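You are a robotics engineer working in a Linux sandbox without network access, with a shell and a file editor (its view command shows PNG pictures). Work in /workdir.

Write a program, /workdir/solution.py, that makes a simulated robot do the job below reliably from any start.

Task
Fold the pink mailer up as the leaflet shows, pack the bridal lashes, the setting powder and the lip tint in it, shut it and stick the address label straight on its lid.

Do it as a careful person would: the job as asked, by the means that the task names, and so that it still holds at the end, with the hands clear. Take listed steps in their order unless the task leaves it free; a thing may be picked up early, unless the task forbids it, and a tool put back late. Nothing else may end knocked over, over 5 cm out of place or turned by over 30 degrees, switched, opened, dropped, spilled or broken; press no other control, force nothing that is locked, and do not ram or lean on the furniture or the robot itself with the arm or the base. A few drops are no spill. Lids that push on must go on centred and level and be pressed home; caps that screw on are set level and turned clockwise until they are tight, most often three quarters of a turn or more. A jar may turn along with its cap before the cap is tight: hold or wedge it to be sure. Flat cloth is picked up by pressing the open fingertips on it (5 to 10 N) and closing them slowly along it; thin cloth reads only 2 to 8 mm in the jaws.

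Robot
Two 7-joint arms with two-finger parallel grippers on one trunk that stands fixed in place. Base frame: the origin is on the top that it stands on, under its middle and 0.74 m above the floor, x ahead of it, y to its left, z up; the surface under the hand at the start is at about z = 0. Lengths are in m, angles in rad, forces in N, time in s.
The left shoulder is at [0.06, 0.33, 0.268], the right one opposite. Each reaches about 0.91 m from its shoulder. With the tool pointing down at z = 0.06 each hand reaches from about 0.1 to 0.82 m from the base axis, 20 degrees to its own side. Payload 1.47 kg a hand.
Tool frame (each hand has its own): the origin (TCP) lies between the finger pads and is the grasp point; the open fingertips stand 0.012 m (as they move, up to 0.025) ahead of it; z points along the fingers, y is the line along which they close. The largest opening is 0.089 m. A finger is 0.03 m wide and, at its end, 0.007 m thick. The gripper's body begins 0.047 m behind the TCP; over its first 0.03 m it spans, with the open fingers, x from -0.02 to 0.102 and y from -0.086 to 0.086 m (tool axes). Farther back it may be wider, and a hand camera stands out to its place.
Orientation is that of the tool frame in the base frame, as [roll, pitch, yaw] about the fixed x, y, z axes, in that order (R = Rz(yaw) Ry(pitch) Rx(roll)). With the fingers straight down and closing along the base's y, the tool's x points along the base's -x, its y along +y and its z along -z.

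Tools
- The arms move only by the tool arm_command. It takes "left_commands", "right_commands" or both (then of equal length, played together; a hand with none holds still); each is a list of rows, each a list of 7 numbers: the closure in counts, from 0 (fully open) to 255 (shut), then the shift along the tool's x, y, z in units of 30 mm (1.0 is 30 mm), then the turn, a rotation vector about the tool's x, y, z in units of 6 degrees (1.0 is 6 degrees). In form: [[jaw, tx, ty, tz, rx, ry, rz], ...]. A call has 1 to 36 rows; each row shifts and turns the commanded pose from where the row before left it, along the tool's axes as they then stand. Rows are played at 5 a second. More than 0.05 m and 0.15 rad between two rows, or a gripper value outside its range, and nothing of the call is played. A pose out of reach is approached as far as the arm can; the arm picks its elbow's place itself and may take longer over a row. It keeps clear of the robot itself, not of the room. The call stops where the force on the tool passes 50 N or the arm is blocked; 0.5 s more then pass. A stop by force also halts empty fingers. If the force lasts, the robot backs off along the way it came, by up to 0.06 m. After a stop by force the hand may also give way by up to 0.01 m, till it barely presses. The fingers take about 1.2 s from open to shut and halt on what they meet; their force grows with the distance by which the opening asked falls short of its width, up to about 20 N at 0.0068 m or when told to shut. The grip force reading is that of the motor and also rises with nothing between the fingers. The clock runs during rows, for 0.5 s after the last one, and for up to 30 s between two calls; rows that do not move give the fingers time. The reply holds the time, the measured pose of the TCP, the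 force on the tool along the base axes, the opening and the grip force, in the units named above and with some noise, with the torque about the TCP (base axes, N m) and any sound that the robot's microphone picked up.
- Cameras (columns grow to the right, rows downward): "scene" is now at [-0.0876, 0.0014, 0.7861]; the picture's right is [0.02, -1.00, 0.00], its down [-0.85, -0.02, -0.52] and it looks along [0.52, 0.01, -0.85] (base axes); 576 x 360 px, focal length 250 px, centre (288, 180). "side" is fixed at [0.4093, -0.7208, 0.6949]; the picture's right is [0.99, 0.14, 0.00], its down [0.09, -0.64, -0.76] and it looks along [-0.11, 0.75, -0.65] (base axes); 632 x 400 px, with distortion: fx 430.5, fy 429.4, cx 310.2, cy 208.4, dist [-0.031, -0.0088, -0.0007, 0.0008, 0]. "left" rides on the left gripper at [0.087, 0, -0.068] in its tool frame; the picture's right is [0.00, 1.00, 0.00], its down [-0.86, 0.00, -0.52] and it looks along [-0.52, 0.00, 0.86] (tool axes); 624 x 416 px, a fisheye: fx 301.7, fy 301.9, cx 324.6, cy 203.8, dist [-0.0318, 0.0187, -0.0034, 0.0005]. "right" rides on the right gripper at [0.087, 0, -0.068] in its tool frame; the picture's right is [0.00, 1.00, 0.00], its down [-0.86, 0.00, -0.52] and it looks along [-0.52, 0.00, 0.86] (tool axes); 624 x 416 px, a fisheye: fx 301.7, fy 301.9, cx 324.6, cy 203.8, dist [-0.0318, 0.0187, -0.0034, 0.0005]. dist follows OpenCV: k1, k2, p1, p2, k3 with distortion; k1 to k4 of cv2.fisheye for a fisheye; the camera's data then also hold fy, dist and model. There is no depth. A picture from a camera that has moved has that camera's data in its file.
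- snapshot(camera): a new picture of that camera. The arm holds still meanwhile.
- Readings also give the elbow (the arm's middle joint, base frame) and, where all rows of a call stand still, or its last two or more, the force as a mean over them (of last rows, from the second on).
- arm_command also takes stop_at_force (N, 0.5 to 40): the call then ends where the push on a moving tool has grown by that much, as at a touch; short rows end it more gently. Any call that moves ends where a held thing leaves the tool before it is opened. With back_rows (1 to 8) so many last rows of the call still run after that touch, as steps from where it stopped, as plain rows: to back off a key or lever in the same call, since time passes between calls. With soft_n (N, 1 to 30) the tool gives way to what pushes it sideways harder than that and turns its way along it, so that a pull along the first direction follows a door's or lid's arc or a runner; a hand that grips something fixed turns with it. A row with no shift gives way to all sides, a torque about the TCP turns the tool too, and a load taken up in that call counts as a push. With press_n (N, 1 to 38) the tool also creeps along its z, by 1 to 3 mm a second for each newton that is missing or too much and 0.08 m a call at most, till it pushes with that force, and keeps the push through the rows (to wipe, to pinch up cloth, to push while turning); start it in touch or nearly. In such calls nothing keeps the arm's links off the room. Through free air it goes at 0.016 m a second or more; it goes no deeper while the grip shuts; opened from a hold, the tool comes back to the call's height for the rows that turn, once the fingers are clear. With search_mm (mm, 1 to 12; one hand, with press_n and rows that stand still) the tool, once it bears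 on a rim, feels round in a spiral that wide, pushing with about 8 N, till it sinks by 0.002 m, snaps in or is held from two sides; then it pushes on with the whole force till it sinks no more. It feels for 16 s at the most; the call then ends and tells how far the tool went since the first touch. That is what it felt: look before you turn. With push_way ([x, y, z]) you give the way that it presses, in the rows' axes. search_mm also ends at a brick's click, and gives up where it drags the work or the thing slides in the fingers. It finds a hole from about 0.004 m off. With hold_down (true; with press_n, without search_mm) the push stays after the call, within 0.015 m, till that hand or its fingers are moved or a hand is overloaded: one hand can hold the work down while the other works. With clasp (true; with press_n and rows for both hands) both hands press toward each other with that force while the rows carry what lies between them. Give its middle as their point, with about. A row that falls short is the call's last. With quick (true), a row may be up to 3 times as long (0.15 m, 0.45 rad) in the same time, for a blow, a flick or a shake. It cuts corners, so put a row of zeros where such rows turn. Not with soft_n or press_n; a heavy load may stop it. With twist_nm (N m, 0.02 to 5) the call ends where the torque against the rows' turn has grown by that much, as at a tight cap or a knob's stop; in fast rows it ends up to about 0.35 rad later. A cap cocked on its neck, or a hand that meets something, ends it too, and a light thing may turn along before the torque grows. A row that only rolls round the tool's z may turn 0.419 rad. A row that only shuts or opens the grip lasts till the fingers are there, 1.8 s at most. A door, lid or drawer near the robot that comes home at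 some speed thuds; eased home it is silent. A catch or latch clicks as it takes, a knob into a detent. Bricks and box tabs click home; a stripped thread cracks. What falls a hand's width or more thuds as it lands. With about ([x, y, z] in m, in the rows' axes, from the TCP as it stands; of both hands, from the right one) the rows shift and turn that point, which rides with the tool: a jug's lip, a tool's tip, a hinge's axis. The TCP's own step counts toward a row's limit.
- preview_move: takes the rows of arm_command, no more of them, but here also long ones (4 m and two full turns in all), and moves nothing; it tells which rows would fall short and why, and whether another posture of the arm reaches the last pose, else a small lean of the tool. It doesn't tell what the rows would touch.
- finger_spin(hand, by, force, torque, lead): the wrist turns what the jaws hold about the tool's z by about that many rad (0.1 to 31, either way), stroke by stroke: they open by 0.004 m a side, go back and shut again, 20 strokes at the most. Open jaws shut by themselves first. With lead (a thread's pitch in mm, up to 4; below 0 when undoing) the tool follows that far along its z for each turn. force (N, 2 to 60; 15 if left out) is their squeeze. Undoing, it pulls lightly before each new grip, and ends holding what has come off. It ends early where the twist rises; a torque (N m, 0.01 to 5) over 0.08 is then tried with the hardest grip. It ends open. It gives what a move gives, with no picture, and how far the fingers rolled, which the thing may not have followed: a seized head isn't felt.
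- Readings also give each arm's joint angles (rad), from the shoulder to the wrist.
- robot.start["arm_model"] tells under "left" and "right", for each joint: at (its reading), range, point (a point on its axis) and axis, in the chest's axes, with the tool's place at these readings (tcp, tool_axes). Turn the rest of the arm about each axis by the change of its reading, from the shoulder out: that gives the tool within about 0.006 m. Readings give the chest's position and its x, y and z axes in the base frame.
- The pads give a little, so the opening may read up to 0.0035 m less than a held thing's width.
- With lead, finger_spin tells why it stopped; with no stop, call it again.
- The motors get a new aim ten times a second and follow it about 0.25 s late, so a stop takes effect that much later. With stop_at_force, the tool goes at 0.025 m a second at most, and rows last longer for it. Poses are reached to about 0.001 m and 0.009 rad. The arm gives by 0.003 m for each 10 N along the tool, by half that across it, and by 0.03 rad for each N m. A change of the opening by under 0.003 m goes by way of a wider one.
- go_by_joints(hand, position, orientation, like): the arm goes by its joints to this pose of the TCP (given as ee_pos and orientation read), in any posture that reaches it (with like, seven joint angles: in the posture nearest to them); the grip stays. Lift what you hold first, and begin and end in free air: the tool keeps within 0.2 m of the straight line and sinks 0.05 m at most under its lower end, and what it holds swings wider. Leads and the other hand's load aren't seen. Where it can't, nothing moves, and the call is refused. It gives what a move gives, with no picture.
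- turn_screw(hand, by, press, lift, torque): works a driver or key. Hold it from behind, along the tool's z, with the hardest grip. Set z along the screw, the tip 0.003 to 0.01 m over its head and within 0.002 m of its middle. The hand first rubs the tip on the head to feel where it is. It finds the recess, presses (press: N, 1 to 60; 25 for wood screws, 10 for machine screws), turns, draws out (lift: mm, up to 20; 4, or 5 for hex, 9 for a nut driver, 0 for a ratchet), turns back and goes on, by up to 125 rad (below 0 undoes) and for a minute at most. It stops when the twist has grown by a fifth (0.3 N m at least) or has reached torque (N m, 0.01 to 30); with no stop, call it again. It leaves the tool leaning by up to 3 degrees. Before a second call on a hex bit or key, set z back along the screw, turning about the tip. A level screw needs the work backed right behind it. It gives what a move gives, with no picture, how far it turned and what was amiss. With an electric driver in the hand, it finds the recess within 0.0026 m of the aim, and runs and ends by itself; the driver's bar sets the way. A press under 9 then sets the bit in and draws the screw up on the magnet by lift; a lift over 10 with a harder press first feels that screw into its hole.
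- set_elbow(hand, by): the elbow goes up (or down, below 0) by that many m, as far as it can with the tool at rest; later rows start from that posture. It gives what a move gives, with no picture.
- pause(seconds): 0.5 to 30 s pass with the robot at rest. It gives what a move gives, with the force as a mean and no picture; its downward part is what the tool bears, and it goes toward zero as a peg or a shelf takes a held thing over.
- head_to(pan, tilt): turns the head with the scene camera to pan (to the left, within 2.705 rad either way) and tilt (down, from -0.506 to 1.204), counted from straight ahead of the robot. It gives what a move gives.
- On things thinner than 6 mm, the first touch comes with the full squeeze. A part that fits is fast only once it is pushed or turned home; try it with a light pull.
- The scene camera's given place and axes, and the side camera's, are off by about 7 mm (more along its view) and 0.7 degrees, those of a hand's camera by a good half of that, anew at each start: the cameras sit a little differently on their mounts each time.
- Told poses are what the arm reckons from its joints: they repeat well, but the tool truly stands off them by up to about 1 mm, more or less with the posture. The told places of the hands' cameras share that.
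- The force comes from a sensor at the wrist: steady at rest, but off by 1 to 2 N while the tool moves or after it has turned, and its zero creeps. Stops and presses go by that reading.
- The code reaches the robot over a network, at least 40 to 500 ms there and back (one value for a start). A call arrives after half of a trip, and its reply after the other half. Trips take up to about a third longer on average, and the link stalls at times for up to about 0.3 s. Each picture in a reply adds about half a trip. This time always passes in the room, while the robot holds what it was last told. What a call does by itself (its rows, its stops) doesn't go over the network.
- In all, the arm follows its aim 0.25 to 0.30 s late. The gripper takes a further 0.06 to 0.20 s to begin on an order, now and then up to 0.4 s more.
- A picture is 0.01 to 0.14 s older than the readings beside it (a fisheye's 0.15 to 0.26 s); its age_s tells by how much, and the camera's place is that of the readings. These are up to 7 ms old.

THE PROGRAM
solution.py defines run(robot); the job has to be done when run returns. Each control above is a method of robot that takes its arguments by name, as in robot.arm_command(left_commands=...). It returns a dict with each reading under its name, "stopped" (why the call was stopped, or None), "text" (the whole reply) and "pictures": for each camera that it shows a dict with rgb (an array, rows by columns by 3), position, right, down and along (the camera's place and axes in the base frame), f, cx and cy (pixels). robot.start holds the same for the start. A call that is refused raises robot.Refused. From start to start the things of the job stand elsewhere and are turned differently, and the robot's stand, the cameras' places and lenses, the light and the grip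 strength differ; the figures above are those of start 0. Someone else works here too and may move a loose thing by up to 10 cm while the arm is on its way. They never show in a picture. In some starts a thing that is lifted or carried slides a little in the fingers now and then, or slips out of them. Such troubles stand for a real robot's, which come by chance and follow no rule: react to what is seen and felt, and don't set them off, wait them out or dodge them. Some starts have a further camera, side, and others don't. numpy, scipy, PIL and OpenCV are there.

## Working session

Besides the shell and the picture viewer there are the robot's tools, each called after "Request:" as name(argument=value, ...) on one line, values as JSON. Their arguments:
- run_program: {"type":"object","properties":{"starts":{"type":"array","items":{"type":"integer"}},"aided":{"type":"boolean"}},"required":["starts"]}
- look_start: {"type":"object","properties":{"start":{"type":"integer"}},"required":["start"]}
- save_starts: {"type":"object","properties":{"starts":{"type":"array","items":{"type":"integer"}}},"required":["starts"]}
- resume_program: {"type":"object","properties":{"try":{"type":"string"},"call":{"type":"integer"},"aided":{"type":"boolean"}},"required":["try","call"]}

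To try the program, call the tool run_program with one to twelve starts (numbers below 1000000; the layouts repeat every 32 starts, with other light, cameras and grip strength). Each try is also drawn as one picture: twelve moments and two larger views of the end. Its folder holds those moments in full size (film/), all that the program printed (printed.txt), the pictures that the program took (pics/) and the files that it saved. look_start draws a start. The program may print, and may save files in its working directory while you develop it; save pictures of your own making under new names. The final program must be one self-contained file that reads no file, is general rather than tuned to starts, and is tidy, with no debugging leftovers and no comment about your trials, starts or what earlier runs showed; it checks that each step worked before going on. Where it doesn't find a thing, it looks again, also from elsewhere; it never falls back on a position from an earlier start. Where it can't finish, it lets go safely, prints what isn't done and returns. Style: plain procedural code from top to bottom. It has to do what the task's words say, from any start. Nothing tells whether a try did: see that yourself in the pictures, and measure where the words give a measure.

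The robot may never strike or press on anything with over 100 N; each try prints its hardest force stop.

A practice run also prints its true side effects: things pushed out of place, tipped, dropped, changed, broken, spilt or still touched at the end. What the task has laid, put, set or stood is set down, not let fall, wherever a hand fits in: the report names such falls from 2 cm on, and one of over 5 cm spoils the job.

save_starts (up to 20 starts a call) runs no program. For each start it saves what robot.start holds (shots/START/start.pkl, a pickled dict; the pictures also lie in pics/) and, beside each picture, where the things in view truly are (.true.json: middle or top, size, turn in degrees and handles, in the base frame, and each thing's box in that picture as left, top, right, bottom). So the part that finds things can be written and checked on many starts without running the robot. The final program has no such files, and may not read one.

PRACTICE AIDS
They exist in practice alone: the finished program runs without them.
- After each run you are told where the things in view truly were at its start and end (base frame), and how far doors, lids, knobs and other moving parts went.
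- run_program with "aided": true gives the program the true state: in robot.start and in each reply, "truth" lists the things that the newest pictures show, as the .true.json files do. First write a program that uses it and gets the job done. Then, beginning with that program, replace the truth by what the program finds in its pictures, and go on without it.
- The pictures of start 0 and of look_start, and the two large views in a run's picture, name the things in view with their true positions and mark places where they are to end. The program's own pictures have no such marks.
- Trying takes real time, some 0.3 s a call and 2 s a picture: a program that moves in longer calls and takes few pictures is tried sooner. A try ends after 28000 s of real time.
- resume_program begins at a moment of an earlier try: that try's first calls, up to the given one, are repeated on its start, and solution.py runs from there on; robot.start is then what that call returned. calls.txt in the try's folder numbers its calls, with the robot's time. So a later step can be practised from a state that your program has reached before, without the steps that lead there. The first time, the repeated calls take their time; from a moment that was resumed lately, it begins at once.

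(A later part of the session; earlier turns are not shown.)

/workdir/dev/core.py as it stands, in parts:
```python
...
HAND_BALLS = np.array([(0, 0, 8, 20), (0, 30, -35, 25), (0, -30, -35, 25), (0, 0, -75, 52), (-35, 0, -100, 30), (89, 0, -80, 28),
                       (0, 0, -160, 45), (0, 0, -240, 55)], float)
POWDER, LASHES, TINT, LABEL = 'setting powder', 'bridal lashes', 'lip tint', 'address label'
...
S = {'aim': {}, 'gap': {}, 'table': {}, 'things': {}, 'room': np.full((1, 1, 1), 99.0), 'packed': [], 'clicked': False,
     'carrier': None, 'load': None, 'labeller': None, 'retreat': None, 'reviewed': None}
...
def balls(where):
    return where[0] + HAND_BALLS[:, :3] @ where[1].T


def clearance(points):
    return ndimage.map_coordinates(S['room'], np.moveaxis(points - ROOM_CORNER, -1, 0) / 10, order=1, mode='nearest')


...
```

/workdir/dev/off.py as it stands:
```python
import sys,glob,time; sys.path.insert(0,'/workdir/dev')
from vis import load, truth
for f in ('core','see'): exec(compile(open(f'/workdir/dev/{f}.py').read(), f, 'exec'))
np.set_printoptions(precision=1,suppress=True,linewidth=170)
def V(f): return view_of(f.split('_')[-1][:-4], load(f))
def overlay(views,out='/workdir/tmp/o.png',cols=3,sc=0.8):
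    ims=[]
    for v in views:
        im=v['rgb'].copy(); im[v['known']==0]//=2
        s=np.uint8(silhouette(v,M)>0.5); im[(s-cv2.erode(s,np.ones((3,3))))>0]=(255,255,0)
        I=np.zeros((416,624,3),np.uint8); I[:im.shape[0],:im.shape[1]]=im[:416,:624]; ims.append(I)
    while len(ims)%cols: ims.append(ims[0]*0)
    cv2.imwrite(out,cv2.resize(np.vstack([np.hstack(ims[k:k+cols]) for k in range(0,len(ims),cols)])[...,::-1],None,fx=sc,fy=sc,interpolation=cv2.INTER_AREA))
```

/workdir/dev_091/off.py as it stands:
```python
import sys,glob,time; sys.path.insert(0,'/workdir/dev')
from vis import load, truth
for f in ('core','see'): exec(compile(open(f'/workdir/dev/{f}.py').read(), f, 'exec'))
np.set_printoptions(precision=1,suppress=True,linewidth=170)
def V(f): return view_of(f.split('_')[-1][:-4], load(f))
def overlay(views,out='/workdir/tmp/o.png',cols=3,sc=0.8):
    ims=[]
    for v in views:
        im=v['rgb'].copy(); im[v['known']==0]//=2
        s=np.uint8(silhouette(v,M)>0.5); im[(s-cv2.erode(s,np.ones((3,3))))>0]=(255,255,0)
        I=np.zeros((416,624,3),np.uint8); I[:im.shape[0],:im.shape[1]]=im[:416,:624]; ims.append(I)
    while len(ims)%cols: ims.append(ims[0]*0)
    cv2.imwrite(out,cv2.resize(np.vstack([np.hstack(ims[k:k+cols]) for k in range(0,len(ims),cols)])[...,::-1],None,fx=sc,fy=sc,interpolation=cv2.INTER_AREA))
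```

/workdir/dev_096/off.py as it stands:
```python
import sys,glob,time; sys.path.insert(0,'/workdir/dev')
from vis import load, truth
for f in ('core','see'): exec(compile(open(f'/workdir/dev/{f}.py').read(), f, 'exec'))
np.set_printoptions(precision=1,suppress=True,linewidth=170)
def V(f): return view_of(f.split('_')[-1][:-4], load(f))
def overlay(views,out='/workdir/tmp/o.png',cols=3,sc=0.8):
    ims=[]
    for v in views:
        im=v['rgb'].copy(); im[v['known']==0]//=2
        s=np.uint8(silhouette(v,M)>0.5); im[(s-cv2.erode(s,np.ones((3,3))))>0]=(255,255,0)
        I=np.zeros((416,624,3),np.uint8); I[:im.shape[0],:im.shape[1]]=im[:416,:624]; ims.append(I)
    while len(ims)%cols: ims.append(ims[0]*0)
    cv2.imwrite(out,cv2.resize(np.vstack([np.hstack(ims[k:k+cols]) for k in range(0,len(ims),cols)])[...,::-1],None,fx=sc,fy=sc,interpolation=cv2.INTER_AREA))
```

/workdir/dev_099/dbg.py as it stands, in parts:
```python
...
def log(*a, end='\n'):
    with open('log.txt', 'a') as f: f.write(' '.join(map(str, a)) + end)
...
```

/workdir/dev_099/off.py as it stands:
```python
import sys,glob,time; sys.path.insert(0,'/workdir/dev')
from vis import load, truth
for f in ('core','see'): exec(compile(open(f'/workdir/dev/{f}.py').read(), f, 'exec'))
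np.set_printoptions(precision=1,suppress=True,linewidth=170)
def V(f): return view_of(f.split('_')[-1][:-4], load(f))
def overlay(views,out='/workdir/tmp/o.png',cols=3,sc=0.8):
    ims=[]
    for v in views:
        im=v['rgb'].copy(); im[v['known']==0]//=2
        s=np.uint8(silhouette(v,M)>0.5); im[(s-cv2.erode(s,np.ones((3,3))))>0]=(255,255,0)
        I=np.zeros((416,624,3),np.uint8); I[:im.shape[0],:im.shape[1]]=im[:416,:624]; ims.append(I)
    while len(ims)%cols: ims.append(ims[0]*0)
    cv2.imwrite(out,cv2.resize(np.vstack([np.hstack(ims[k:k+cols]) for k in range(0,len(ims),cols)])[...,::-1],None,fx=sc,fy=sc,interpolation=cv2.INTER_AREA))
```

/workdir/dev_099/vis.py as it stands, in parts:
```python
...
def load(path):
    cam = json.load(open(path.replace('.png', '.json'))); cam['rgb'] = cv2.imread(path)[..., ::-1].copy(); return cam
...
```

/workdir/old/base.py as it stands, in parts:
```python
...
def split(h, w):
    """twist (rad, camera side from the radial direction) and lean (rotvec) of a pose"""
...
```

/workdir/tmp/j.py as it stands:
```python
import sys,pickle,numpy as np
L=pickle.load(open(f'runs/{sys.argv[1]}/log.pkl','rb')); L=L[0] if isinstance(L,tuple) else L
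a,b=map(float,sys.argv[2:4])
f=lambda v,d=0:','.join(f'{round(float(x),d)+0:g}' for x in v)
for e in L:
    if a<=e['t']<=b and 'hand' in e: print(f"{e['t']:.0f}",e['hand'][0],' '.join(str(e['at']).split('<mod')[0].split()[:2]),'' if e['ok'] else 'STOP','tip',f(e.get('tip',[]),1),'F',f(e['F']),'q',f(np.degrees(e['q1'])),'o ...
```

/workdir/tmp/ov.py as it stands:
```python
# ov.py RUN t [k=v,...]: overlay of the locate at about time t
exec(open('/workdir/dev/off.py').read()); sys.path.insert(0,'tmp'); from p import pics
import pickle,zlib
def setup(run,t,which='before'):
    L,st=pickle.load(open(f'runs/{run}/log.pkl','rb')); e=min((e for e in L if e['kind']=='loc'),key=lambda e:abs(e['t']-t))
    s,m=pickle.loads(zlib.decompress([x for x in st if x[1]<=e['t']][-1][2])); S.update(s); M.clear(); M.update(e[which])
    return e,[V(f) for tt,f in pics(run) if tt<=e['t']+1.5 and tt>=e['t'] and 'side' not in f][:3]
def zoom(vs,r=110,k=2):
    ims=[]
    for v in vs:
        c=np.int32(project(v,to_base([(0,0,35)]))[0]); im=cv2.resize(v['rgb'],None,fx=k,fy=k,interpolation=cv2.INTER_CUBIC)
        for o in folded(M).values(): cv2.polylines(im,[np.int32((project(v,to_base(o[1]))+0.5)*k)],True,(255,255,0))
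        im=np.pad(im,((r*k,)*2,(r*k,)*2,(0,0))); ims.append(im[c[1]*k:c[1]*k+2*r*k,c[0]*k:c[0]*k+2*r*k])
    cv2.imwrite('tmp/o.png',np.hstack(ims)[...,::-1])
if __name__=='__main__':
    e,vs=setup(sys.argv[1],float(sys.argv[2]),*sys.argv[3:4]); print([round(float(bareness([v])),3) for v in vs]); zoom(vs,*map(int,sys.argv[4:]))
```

```bash
cd /workdir && python3 tmp/j.py 101_start30 490 518 | cut -c1-160; cat > tmp/b.py <<'E'
exec(open('tmp/ov.py').read().split("if __name__")[0])
run='101_start30'
e,vs=setup(run,499.8,'after')
L,st=pickle.load(open(f'runs/{run}/log.pkl','rb'))
print(S['things'][LABEL])
for x in L:
    if x['kind']=='play' and 499<x['t']<517 and x['hand']=='left':
        print(x['t'],x['at'])
        for w in x['path']: print('  ',np.round(w[0]),np.round(w[1][:,2],1),np.round(clearance(balls(w))-HAND_BALLS[:,3]), np.round(balls(w)[5]))
E
python3 tmp/b.py | head -50
```

```text
493 r travel:283 grip_front:789  tip -17.8,-51.8,85.2 F -1,0,0 q 31,28,8,104,21,40,103 o23.6
495 r grip_front:791 fold_wing:1202  tip 0.1,-51,39.3 F -1,0,0 q 33,34,8,103,21,35,104 o2.9
499 r slide:732 make_room:745  tip 6.1,-61.7,39.4 F -2,0,0 q 43,32,0,107,23,26,129 o2.9
503 l travel:283 fold_wing:1204  tip 186.3,129.9,73 F -2,-1,-1 q 3,9,-36,142,51,72,-7 o55.9
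508 l fold_wing:1207  tip 60.1,73.9,109.1 F -1,-2,4 q 14,-6,-23,152,62,57,8 o7.2
513 l fold_wing:1210  tip 148.9,59.7,118 F -2,-1,0 q 7,4,-29,138,54,69,6 o72.5
516 l travel:283 park:581  tip 221.3,131.6,235.3 F -2,-1,0 q 0,-26,-7,136,-3,69,98 o88.3
(array([342.9, 296.3,  76. ]), 116.56505012512207)
503.2 travel:283 fold_wing:1204 <module>:74 _run_code:88Traceback (most recent call last):
  File "/workdir/tmp/b.py", line 9, in <module>
    for w in x['path']: print('  ',np.round(w[0]),np.round(w[1][:,2],1),np.round(clearance(balls(w))-HAND_BALLS[:,3]), np.round(balls(w)[5]))
                                                                                 ~~~~~~~~~^^^^^^^^^^
  File "core", line 229, in clearance
    _nd_image.geometric_transform(filtered, None, coordinates, None, None,
    ~~~~~~~~~~~~~~~~~~~~~~~~~~~~~^^^^^^^^^^^^^^^^^^^^^^^^^^^^^^^^^^^^^^^^^
                                  output, order, mode, cval, npad, None, None)
                                  ^^^^^^^^^^^^^^^^^^^^^^^^^^^^^^^^^^^^^^^^^^^^
RuntimeError: data type not supported
```

```bash
cd /workdir && sed -i "s/S.update(s); M.clear()/S.update(s); S['room']=S['room'].astype(float); M.clear()/" tmp/ov.py && python3 tmp/b.py | head -24 | cut -c1-130; python3 tmp/p.py 3 0.8 101_start30:499-502:scene,left 101_start30:516-519:left
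```

```text
(array([342.9, 296.3,  76. ]), 116.56505012512207)
503.2 travel:283 fold_wing:1204 <module>:74 _run_code:88
   [402. 351. 262.] [-0.  0. -1.] [70. 65. 65. 38. 60. 62. 45. 35.] [386. 439. 342.]
   [402. 351. 262.] [-0.  0. -1.] [70. 65. 65. 38. 60. 62. 45. 35.] [386. 439. 342.]
   [400. 353. 242.] [ 0.  -0.1 -1. ] [70. 65. 65. 38. 60. 62. 45. 35.] [390. 449. 314.]
   [399. 355. 223.] [ 0.  -0.2 -1. ] [70. 65. 65. 38. 60. 62. 45. 35.] [395. 457. 285.]
   [398. 356. 204.] [ 0.  -0.3 -1. ] [70. 65. 65. 38. 60. 62. 45. 35.] [399. 464. 256.]
   [396. 358. 185.] [ 0.  -0.4 -0.9] [70. 65. 65. 38. 60. 62. 45. 35.] [404. 470. 226.]
   [395. 359. 166.] [ 0.  -0.5 -0.9] [68. 65. 65. 38. 60. 62. 45. 35.] [409. 474. 197.]
   [394. 361. 147.] [ 0.1 -0.5 -0.8] [54. 65. 65. 38. 60. 62. 45. 35.] [414. 477. 168.]
   [392. 362. 130.] [ 0.1 -0.6 -0.8] [42. 65. 53. 38. 60. 62. 45. 35.] [418. 478. 141.]
   [391. 364. 130.] [ 0.1 -0.7 -0.7] [42. 65. 51. 38. 60. 62. 45. 35.] [423. 479. 132.]
   [390. 365. 130.] [ 0.1 -0.8 -0.6] [42. 65. 48. 38. 60. 62. 45. 35.] [428. 479. 124.]
   [390. 365.  90.] [ 0.1 -0.8 -0.6] [25. 61. 24. 38. 60. 62. 45. 35.] [428. 479.  84.]
507.5 fold_wing:1207 <module>:74 _run_code:88 _run_module_as_main:203
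   [390. 365.  89.] [ 0.1 -0.8 -0.6] [25. 61. 24. 38. 60. 62. 45. 35.] [428. 479.  83.]
   [376. 321.  90.] [ 0.1 -0.8 -0.6] [-6. 37. -8. 14. 60. 62. 45. 35.] [414. 435.  84.]
   [395. 315. 103.] [ 0.1 -0.8 -0.6] [12. 56. 11. 32. 60. 62. 45. 35.] [433. 429.  97.]
   [422. 302. 122.] [ 0.1 -0.8 -0.6] [37. 65. 37. 38. 60. 62. 45. 35.] [460. 416. 116.]
   [432. 285. 130.] [ 0.1 -0.8 -0.6] [44. 65. 44. 38. 60. 62. 45. 35.] [470. 399. 124.]
   [433. 268. 134.] [ 0.1 -0.8 -0.6] [41. 65. 43. 38. 60. 62. 45. 35.] [471. 381. 128.]
   [428. 251. 133.] [ 0.1 -0.8 -0.6] [37. 65. 38. 38. 60. 62. 45. 35.] [466. 364. 127.]
   [419. 240. 131.] [ 0.1 -0.8 -0.6] [32. 65. 32. 38. 60. 62. 45. 35.] [457. 353. 125.]
   [410. 233. 128.] [ 0.1 -0.8 -0.6] [28. 62. 28. 38. 60. 62. 45. 35.] [448. 346. 122.]
3 (333, 1497, 3)
```

View /workdir/tmp/o.png

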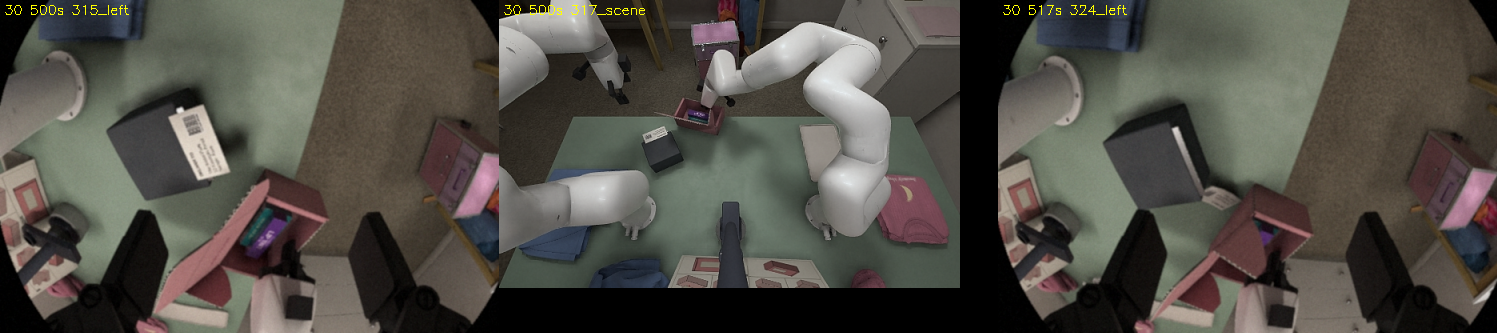

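```bash
cd /workdir && sed -n '/take the label/,$p' runs/101_start41/log.txt | cut -c1-170; python3 tmp/j.py 101_start41 914 990 | grep " r " | cut -c1-160; for r in 097_start9 101_start11; do echo $r;  sed -n '/take the label/,/lay the/p' runs/$r/log.txt | cut -c1-170; t=$(grep "take the label" runs/$r/log.txt | sed 's/.* t//'); python3 tmp/j.py $r $t $(python3 -c "print($t+32)") | grep " r " | cut -c1-160; done
```

```text
# take the label t916.5
  elbow t922 right -42,-94,-39,167,-46,98,48 -> -62,-81,-30,170,-34,83,33
  REFUSED go_by_joints it found no way there; nothing moved straighten:300 sight:1108 take_label:1325 <module>:74
  find addres ('23,-467,251', '0.5,-2.3,0.6,0')
   ! t928 right hand out of reach, approached as far as the arm can: row 11 (row 11: the arm would meet the robot's body; short by 0.003 m and 0.052 rad) travel:283 take_
  FAIL an arm could not get to its place travel:285 take_label:1329
  at fail t928 L(126,214,234)F(1,-1,0)o88.4 R(-485,-265,139)F(0,-1,0)o19.5 fw=89/90 bw=91/90 l=91/93 rlw=100/90 d=-0.6,0.3,-0.1
  elbow t942 right -51,-88,-36,169,-42,91,42 -> -52,-87,-36,169,-41,91,41
  find addres ('23,-466,252', '1.1,-1.5,1.8,0')
   ! t954 right hand out of reach, approached as far as the arm can: row 1 (row 1: the arm would meet the robot's body; short by 0.004 m and 0.0 rad) take_label:1330 <mod
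  FAIL a hand was stopped on its way take_label:1330 <module>:74
  at fail t954 L(126,214,234)F(1,-1,0)o88.4 R(-411,-198,77)F(0,0,-1)o19.9 fw=89/90 bw=91/90 l=91/93 rlw=100/90
   ! t963 right hand out of reach, approached as far as the arm can: row 24 (row 24: the arm would meet the robot's body; short by 0.02 m and 0.035 rad) | stopped in row 
  FAIL an arm could not get to its place travel:285 park:581
  at fail t963 L(126,214,234)F(1,-1,0)o88.4 R(-307,-357,239)F(0,0,0)o88.8 fw=89/90 bw=91/90 l=91/93 rlw=100/90
  find addres ('22,-467,250', '0.4,-2.2,0.5,0')
  elbow t982 right -136,45,-39,138,31,108,69 -> -156,37,-23,139,25,101,80
   ! t983 right hand out of reach, approached as far as the arm can: row 1 (row 1: the arm would meet the robot's body; short by 0.006 m and 0.0 rad) take_label:1330 <mod
  FAIL a hand was stopped on its way take_label:1330 <module>:74
  at fail t983 L(126,214,234)F(1,-1,0)o88.4 R(-412,-199,76)F(0,0,0)o19.5 fw=89/90 bw=91/90 l=91/93 rlw=100/90
   ! t993 right hand out of reach, approached as far as the arm can: row 24 (row 24: the arm would meet the robot's body; short by 0.02 m and 0.035 rad) | stopped in row 
  FAIL an arm could not get to its place travel:285 park:581
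  at fail t993 L(126,214,234)F(1,-1,0)o88.4 R(-311,-360,238)F(0,0,0)o88.8 fw=89/90 bw=91/90 l=91/93 rlw=100/90
# clear the hands t992.8
915 r travel:283 park:581  tip -126.2,-215,234.4 F 1,-1,0 q 6,-55,4,153,3,81,98 o88.8
921 r travel:283 sight:1107  tip -467.6,-292.7,165.6 F 1,-1,0 q -42,-94,-39,167,-46,98,48 o88.8
928 r travel:283 take_label:1329 STOP tip -485.4,-264.9,139.4 F 0,0,0 q -72,-115,-69,165,-49,101,84 o19.5
932 r withdraw:1390  tip -468.3,-292.5,164.7 F 1,-1,0 q -44,-92,-38,168,-45,96,47 o88.8
933 r withdraw:1397  tip -465.2,-288.7,214 F 1,-1,0 q -41,-89,-30,160,-38,100,47 o88.8
937 r travel:283 park:581  tip -130.3,-213.5,234.7 F 2,-1,0 q -5,-56,11,153,9,83,90 o88.8
941 r travel:283 sight:1107  tip -467.8,-292.1,164.6 F 2,-1,0 q -51,-88,-36,169,-42,91,42 o88.8
953 r travel:283 take_label:1329  tip -431.8,-174.9,76.4 F 0,0,0 q -153,38,-25,139,25,102,80 o19.9
954 r take_label:1330 STOP tip -411.3,-198.5,76.5 F 0,0,-1 q -150,35,-25,144,27,99,79 o19.9
956 r withdraw:1390  tip -431.9,-175.4,76.5 F 0,0,-1 q -153,37,-25,139,25,102,79 o0.0
957 r withdraw:1397  tip -450.3,-153.6,96.9 F 0,0,-1 q -153,36,-27,135,23,107,81 o23.9
963 r travel:283 park:581 STOP tip -306.7,-357.2,239.5 F 0,0,0 q 4,101,-160,161,54,146,23 o88.8
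967 r travel:283 sight:1107  tip -468.2,-292.1,165.3 F 2,-1,0 q 13,101,-139,166,50,107,-55 o88.8
981 r travel:283 take_label:1329  tip -431.6,-175.3,75.4 F 0,0,0 q -136,45,-39,138,31,108,69 o19.5
983 r take_label:1330 STOP tip -412.2,-198.6,75.9 F 0,0,0 q -151,35,-25,145,27,99,79 o19.5
985 r withdraw:1390  tip -431.3,-175.1,75.4 F 0,0,0 q -153,38,-26,139,25,102,79 o0.0
986 r withdraw:1397  tip -450.1,-152.1,95.6 F 0,0,-1 q -153,36,-28,135,23,107,80 o23.9
097_start9
# take the label t860.8
  elbow t866 right -51,-88,-37,169,-42,91,42 -> -62,-81,-31,170,-34,83,33
  find addres ('23,-466,252', '0.8,-1.1,2.1,0')
  elbow t878 right -131,48,-43,137,32,110,66 -> -168,35,-12,139,21,99,86
  find addres None
# lay the label on t891.6
865 r travel:277 sight:1095  tip -444.3,-320.7,163.5 F -1,0,-1 q -51,-88,-37,169,-42,91,42 o88.3
876 r travel:277 take_label:1306  tip -419,-198.9,75.9 F 1,0,0 q -131,48,-43,137,32,110,66 o19.6
880 r take_label:1307  tip -396.1,-221.7,76 F 1,0,0 q -162,32,-14,145,24,96,85 o0.5
882 r take_label:1309  tip -397,-222.4,121.2 F 1,0,0 q -148,25,-28,148,24,104,104 o0.5
884 r take_label:1310  tip -422.7,-197.8,145.9 F 1,0,0 q -152,23,-28,142,21,110,87 o0.5
890 r travel:277 take_label:1312  tip -446.4,-319.4,163.3 F -1,0,-1 q -111,-72,10,172,11,72,-10 o0.5
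101_start11
# take the label t1027.5
  elbow t1034 right -44,-93,-38,168,-45,97,47 -> -61,-82,-31,170,-35,84,34
  find addres ('-2,-470,254', '1.1,-2.4,0.4,0')
  find addres None
# lay the label on t1060.8
1033 r travel:283 sight:1107  tip -468.3,-296.5,166 F 0,0,2 q -44,-93,-38,168,-45,97,47 o88.9
1046 r travel:283 take_label:1329  tip -452.7,-169.9,76.1 F 1,0,0 q -155,39,-22,133,24,105,82 o20.5
1048 r take_label:1330  tip -428.9,-196.7,75.8 F 2,0,0 q -151,36,-22,139,26,101,81 o0.4
1051 r take_label:1332  tip -430,-197,121.2 F 1,0,0 q -145,28,-29,142,25,107,103 o0.4
1053 r take_label:1333  tip -452.6,-170,146 F 1,0,0 q -152,26,-26,137,21,113,87 o0.4
1060 r travel:283 take_label:1335  tip -467.1,-295.8,164.9 F 0,0,2 q -110,-73,10,172,10,73,-9 o0.4
```

```bash
cd /workdir && sed -n '/raise the back/,$p' runs/101_start55/log.txt | grep -v elbow | head -24 | cut -c1-170; python3 tmp/j.py 101_start55 360 518 | grep -E "push_back|right_back|roll_side|press_tab" | grep -v travel | cut -c1-140; for r in runs/09[79]_* runs/101_*; do echo -n "${r##*_start}:$(python3 - <<E
import pickle
L,St=pickle.load(open('$r/log.pkl','rb'))
p=[e for e in L if e['kind']=='play' and e['at'].startswith('push_back')]
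q=[e for e in p if e['F'][2]>15]
if q: e=q[-1]; print(len(q),'z%.0f y%.0f F%.0f'%(e['tip'][2],e['tip'][1],e['F'][2]),end='')
E
) | "; done
```

```text
# raise the back wall t294.5
  room push_back:967 256,-73,-104 -33 -> 216,-73,-119 1,14
  loc t312 (217,-76,-119) fw=89/90 bw=46/47 d=-1.1,-2.4,0.1 tilt=1 b0.7 0s
  loc t320 (218,-74,-119) tf=6/-0 d=2.4,-2.2,0.2 b0.3 1s
  loc t392 (210,-75,-119) l=-27/-33 tf=-6/-0 d=1.5,-1.4,-0.3 b0.9 1s
# lock one side t391.7
  room fold_ears:1016 210,-75,-119 -171 -> 350,-295,-94 2,51
  loc t415 (353,-298,-94) fw=90/90 bw=83/90 l=-28/-33 d=-0.5,-3.7,-0.2 b1.8 0s
  room right_back_wall:1030 353,-298,-94 -23 -> 183,-78,-139 9,54
  loc t454 (186,-76,-139) fw=89/90 bw=77/90 l=-28/-33 tf=-6/-0 rbe=98/90 d=3.4,-2.6,-0.2 tilt=1 b2.5 0s
  room roll_side:1058 186,-76,-139 -90 -> 366,-276,-79 6,52
  loc t485 (366,-278,-79) fw=90/90 bw=82/90 l=-25/-33 rbe=98/90 d=1.9,-3.8,0.5 b0.9 0s
   ! t504 stopped in row 17 (right hand): the held thing left the tool roll_side:1071 make_side:1090
   ! t512 stopped in row 1 (right hand): the held thing left the tool let_up:320 press_tab:1080
  loc t517 (371,-288,-78) fw=90/90 bw=81/86 l=-26/-34 row=40/90 riw=63/90 d=-8.6,-6.6,-1.4 b0.7 1s
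  FAIL the side wall did not click home make_side:1094 <module>:74
  at fail t517 L(-11,-58,39)F(0,0,2)o2.9 R(234,-56,235)F(0,0,0)o88.8 fw=90/90 bw=81/86 l=-26/-34 row=40/90 riw=63/90 d=-8.6,-6.6,-1.4
  loc t526 (369,-281,-78) tf=6/-0 row=40/90 rwt=42/90 riw=63/90 d=-1.3,-5.6,-0.8 b0.2 1s
  room right_back_wall:1030 369,-281,-78 -57 -> 209,-61,-128 13,71
  loc t547 (205,-71,-128) fw=90/90 bw=80/86 l=-26/-34 row=40/90 riw=63/90 d=-11.4,-2.9,0.2 b1.0 0s
  room roll_side:1058 205,-71,-128 -141 -> 345,-271,-78 6,49
  loc t577 (347,-266,-78) fw=90/90 bw=83/86 l=-25/-34 row=40/90 riw=63/90 d=-7.1,-6.2,-0.3 b0.7 0s
  loc t614 (346,-264,-77) fw=90/90 bw=80/86 l=-27/-40 rbe=86/90 row=51/90 rwt=31/90 riw=46/90 d=-5.1,-5.9,-0.6 b0.8 1s
  FAIL the side wall did not click home make_side:1094 <module>:74
360 l let_up:320 push_back:982  tip -71.8,-12.6,15.9 F -4,2,-3 q 94,2,-36,157,-50,9,-102 o0.0
362 l push_back:983  tip -69.6,-60.9,211.2 F 0,0,0 q 101,-40,-23,151,-33,60,-113 o0.0
363 r push_back:984  tip -60.2,20.4,22.3 F 1,-4,27 q 20,8,22,144,35,43,41 o0.0
384 r push_back:991  tip 20.3,191.8,61.2 F -1,0,0 q 4,-2,14,145,18,47,-56 o0.0
466 r right_back_wall:1033 make_side:1088  tip 44.6,85.9,193 F 0,-1,0 q 39,-55,2,160,7,75,-93 o0.0
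468 r right_back_wall:1034 make_side:1088  tip 44.8,216.9,173.6 F 0,0,0 q 28,-46,-16,158,-7,69,-111 o0.0
492 l roll_side:1062 make_side:1090  tip -11.2,-61.9,83.4 F 0,0,1 q 87,29,-17,116,19,4,157 o2.9
493 r roll_side:1064 make_side:1090  tip 234,-5.5,45.8 F 0,0,0 q -49,11,14,131,14,53,125 o0.0
496 r roll_side:1066 make_side:1090  tip 99,-4.9,105.5 F 0,-1,0 q -40,-12,20,146,24,59,133 o0.0
496 l roll_side:1066 make_side:1090  tip 1,-56.3,39.8 F 0,0,2 q 78,38,-11,100,24,25,151 o2.9
500 r roll_side:1068 make_side:1090  tip 90.2,-3.1,23.5 F 1,-1,-2 q -39,-8,35,160,3,26,163 o17.5
506 r roll_side:1071 make_side:1090  tip 88.8,-3.1,18.7 F 0,-3,0 q -57,-9,54,159,13,26,155 o15.1
508 r let_go:763 roll_side:1072  tip 87,-2.5,91.6 F 0,0,0 q -48,-26,45,156,23,45,146 o30.5
509 r press_tab:1078 make_side:1091  tip 88,-5.4,76.6 F 0,0,0 q -49,-22,45,156,23,43,145 o0.0
511 r press_tab:1079 make_side:1091  tip 88.9,-4.5,74 F -4,0,13 q -49,-21,45,156,23,42,146 o0.0
512 r let_up:320 press_tab:1080  tip 87.4,-6.5,89.6 F 0,0,0 q -48,-25,43,156,24,46,145 o0.0
0:4 z24 y11 F29 | 1: | 10:4 z23 y10 F27 | 11:2 z22 y19 F32 | 18:2 z23 y20 F26 | 20:4 z25 y8 F31 | 22:4 z22 y13 F30 | 3:4 z24 y11 F29 | 5:4 z21 y13 F29 | 6:3 z20 y20 F29 | 7:3 z20 y19 F29 | 9:3 z22 y18 F27 | 1:4 z23 y12 F30 | 11:2 z22 y20 F32 | 12:4 z23 y12 F28 | 15:4 z23 y11 F29 | 16:3 z20 y19 F26 | 21:4 z22 y13 F30 | 25:4 z22 y14 F31 | 27:2 z24 y15 F27 | 29:4 z18 y19 F29 | 4:4 z22 y12 F30 | 5:4 z21 y14 F30 | 8:4 z18 y20 F27 | 11:2 z22 y19 F30 | 14:4 z21 y13 F28 | 15:4 z24 y10 F28 | 17:4 z23 y12 F29 | 26:5 z24 y9 F31 | 28:4 z24 y12 F28 | 30:4 z20 y14 F28 | 31:5 z23 y11 F28 | 38:3 z20 y19 F28 | 41:4 z19 y20 F30 | 52:3 z23 y11 F27 | 55:2 z22 y20 F27 | 
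```

```bash
cd /workdir && cat > tmp/a.py <<'E'
import pickle,numpy as np,sys
for r in sys.argv[1:]:
    L,St=pickle.load(open(f'runs/{r}/log.pkl','rb'))
    p=[e for e in L if e['kind']=='play' and e['at'].startswith('push_back') and e['F'][2]>4]
    t=p[0]['t']; a=[e for e in L if e['kind']=='loc' and e['t']<t][-1]; b=[e for e in L if e['kind']=='loc' and e['t']>t][0]
    m=a['after']; z=np.exp(-1j*np.radians(m['yaw']))
    def tr(e):
        c=e['truth']['pink mailer']['centre']; d=(complex(c[0]*1000-m['x'],c[1]*1000-m['y']))*z; return f'({d.real:.0f},{d.imag:.0f})'
    def F(e): f=complex(*e['F'][:2])*z; return f"F{f.real:.0f},{f.imag:.0f},{e['F'][2]:.0f}"
    print(r,tr(a),*[f"{e['tip'][0]:.0f},{e['tip'][1]:.0f},{e['tip'][2]:.0f}{F(e)}" for e in p],tr(b),'bw',b['truth']['back wall']['now'],'M',round(b['after']['back']),round(b['after']['lid']),b['truth']['lid']['now'])
E
python3 tmp/a.py 101_start{14,15,17,26,30,52,11,38,41,55} 099_start{27,29,8,16} 097_start{6,7,9,18}
```

```text
Traceback (most recent call last):
  File "/workdir/tmp/a.py", line 10, in <module>
    print(r,tr(a),*[f"{e['tip'][0]:.0f},{e['tip'][1]:.0f},{e['tip'][2]:.0f}{F(e)}" for e in p],tr(b),'bw',b['truth']['back wall']['now'],'M',round(b['after']['back']),round(b['after']['lid']),b['truth']['lid']['now'])
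                                                                                                          ~~~~~~~~~~^^^^^^^^^^^^^
KeyError: 'back wall'
```

```bash
cd /workdir && sed -i "s/b\['truth'\]\['back wall'\]\['now'\]/b['truth'].get('back wall',{}).get('now')/" tmp/a.py && python3 tmp/a.py 101_start{14,15,17,26,30,52,11,38,41,55} 099_start{27,29,8,16} 097_start{6,7,9,18}
```

```text
Traceback (most recent call last):
  File "/workdir/tmp/a.py", line 10, in <module>
    print(r,tr(a),*[f"{e['tip'][0]:.0f},{e['tip'][1]:.0f},{e['tip'][2]:.0f}{F(e)}" for e in p],tr(b),'bw',b['truth'].get('back wall',{}).get('now'),'M',round(b['after']['back']),round(b['after']['lid']),b['truth']['lid']['now'])
                                                                                                                                                                                                           ~~~~~~~~~~^^^^^^^
KeyError: 'lid'
```

```bash
cd /workdir && sed -i "s/b\['truth'\]\['lid'\]\['now'\]/b['truth'].get('lid',{}).get('now')/" tmp/a.py && python3 tmp/a.py 101_start{14,15,17,26,30,52,11,38,41,55} 099_start{27,29,8,16} 097_start{6,7,9,18}
```

```text
101_start14 (1,-0) 59,16,34F-2,9,14 61,15,26F-3,5,20 61,14,24F-3,4,20 61,13,22F-4,4,23 61,13,21F-6,4,28 (0,-6) bw None M 93 -26 None
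101_start15 (1,0) 58,14,36F-5,6,20 59,11,28F-4,0,26 59,10,26F-3,-1,26 59,10,24F-3,-1,28 (-0,-4) bw None M 92 -26 None
101_start17 (1,-0) 60,17,35F-5,8,18 60,14,27F-6,2,24 60,13,25F-7,2,25 60,12,23F-9,2,29 (-3,-4) bw None M 90 -25 None
101_start26 (1,0) 59,13,37F-4,6,19 59,11,29F-3,3,24 59,10,27F-3,3,25 59,9,26F-4,1,27 59,9,24F-5,1,31 (-2,-4) bw None M 93 -24 None
101_start30 (1,1) 60,16,33F-2,7,17 59,15,24F-5,4,24 60,14,22F-4,3,24 60,14,20F-6,4,28 (-3,-11) bw None M 88 -27 None
101_start52 (1,-1) 59,16,34F-1,-1,15 60,13,27F-2,-4,22 59,12,24F-3,-6,22 60,11,23F-3,-7,27 (1,-5) bw None M 90 -24 None
101_start11 (0,-1) -59,19,32F1,3,21 -60,19,22F2,1,30 (5,-5) bw None M 91 -36 -28.1
101_start38 (0,0) 59,19,31F1,5,16 59,20,22F-2,2,26 60,19,20F-2,1,28 (-5,-8) bw None M 86 -20 -28.1
101_start41 (0,-1) -59,21,31F3,7,17 -60,21,22F4,4,25 -60,21,20F4,3,26 -60,20,19F5,3,30 (6,-6) bw None M 93 -31 -27.5
101_start55 (2,-2) -59,20,31F2,5,18 -60,20,22F3,3,27 (7,-8) bw None M 90 -33 -27.4
099_start27 (1,1) 59,17,32F-2,6,18 60,15,24F-5,3,27 (-2,-4) bw None M 87 -27 None
099_start29 (-0,-1) -59,19,31F2,4,18 -60,19,22F2,2,24 -60,19,20F2,1,26 -60,19,18F3,-0,29 (6,-10) bw None M 89 -31 -27.3
099_start8 (0,-1) 59,21,32F-1,6,18 60,20,22F-3,3,24 60,20,20F-2,3,24 60,20,18F-3,2,27 (-6,-12) bw None M 89 -26 -25.5
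099_start16 (0,-1) 59,20,31F-0,4,18 60,20,22F-2,2,24 60,19,20F-1,1,26 (-5,-7) bw None M 88 -28 -28.0
097_start6 (-0,-2) 60,20,31F1,8,17 61,20,23F1,6,26 62,20,20F0,6,29 (-5,-7) bw None M 87 -24 -27.2
097_start7 (-0,-1) 59,20,31F-1,4,18 60,20,22F-3,2,26 60,19,20F-3,1,29 (-6,-7) bw None M 88 -23 -26.0
097_start9 (1,-1) -60,20,33F4,4,20 -61,19,24F3,0,26 -61,18,22F4,-1,27 (6,-7) bw None M 89 -26 -26.2
097_start18 (-1,-0) 61,20,33F-4,4,20 62,20,23F-3,2,26 (-5,-5) bw None M 88 -26 -26.0
```

```bash
cd /workdir && cat > tmp/a.py <<'E'
import pickle,numpy as np,sys
for r in sys.argv[1:]:
    L,St=pickle.load(open(f'runs/{r}/log.pkl','rb')); t0=[s[1] for s in St if s[0].startswith('shut')][0]; t1=[s[1] for s in St if s[1]>t0][0]
    print(r[4:],end=' '); n=0
    for e in L:
        if e['kind']=='loc':
            m=e['after']; z=np.exp(-1j*np.radians(m['yaw']))
            if t0<e['t']<=t1+1:
                c=e['truth']['pink mailer']['centre'] if 'pink mailer' in e['truth'] else [np.nan]*2; d=(complex(c[0]*1000-m['x'],c[1]*1000-m['y']))*z
                s=f"[d{d.real:.0f},{d.imag:.0f} "+' '.join(n[0]+'%.0f'%e['truth'][n]['now'] for n in('front wall','back wall','lid','tuck flap') if n in e['truth'])+']'
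                if n: print(s); n=0
        elif t0<e['t']<t1 and e['at'].startswith('close_lid'):
            if not n: print(s,end=' ')
            n+=1; f=complex(*e['F'][:2])*z; print(f"{e['tip'][1]:.0f},{e['tip'][2]:.0f}F{f.imag:.0f},{e['F'][2]:.0f}",end=' ')
E
python3 tmp/a.py 101_start{26,31,14,15,17,28,30,52,11,38,41} 097_start7; python3 tmp/p.py 4 1.0 101_start26:630-635:left,right,side:150,60,500,330 101_start31:700-710:left,right,side:150,60,500,330
```

```text
start26 [d0,1 f89 b88] -30,85F1,2 -75,133F0,1 -43,79F-4,3 -14,141F-4,5 -40,71F-1,3 [d-0,1 t68]
[d-0,1 t68] -30,86F0,2 -75,133F1,1 -44,79F-4,3 -14,142F-4,6 -39,71F-0,3 [d-0,0 l49 t68]
[d-0,0 l49 t68] -29,85F0,2 -74,132F1,0 -43,77F-5,3 -9,137F1,0 -39,71F1,1 [d-1,-0 f88 l92]
start31 [d-1,-0 f90 b85] -29,85F-0,3 -74,131F0,1 -44,78F-6,3 -10,136F-0,1 -39,71F-1,2 [d-0,-3 ]
start14 [d1,1 f90 b87] -29,85F1,1 -75,132F0,-1 -44,78F-5,1 -10,136F1,-1 -40,71F1,-0 [d0,1 ]
start15 [d-1,1 f90 b85] -30,84F0,2 -74,133F-0,0 -43,79F-5,2 -11,138F-0,0 -39,71F-1,2 [d-1,0 ]
start17 [d0,0 f90 b85] -30,86F0,2 -74,134F-0,1 -43,79F-4,3 -10,138F-0,0 -40,73F0,2 [d1,1 ]
start28 [d0,1 f90 b87] -30,85F-3,2 -75,132F-4,-0 -44,78F-8,1 -10,137F-4,-0 -41,72F-3,1 [d-1,1 ]
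start30 [d1,1 f90 b88] -29,85F2,2 -74,131F1,0 -43,78F-3,2 -9,137F1,-0 -39,71F2,2 [d1,1 ]
start52 [d0,0 f90 b86] -30,85F-3,0 -76,132F-2,-0 -44,78F-7,1 -10,137F-3,-1 -40,71F-3,-0 [d1,0 ]
start11 [d1,1 f90 b87] -29,84F1,3 -74,131F0,1 -42,76F-4,3 -10,136F0,2 -40,70F1,3 [d0,1 ]
start38 [d-0,-0 f89 b87] -29,84F-0,1 -74,132F-0,-0 -43,77F-5,2 -10,137F0,-0 -39,71F-0,0 [d-1,-0 ]
start41 [d-1,-1 f90 b84] -29,84F3,2 -76,130F1,0 -43,75F-4,2 -11,135F1,-0 -39,69F1,1 [d0,-1 ]
start7 [d3,-3 f90 b88] -29,86F0,2 -74,132F-1,1 -43,77F-6,3 -11,139F-6,8 -40,71F-2,2 [d-0,-4 t67]
[d-0,-4 t67] -30,86F-0,2 -74,133F-0,0 -43,77F-7,3 -11,137F-1,1 -39,71F-1,2 [d-0,-2 f89 b91 l90 t90]
4 (270, 1400, 3)
```

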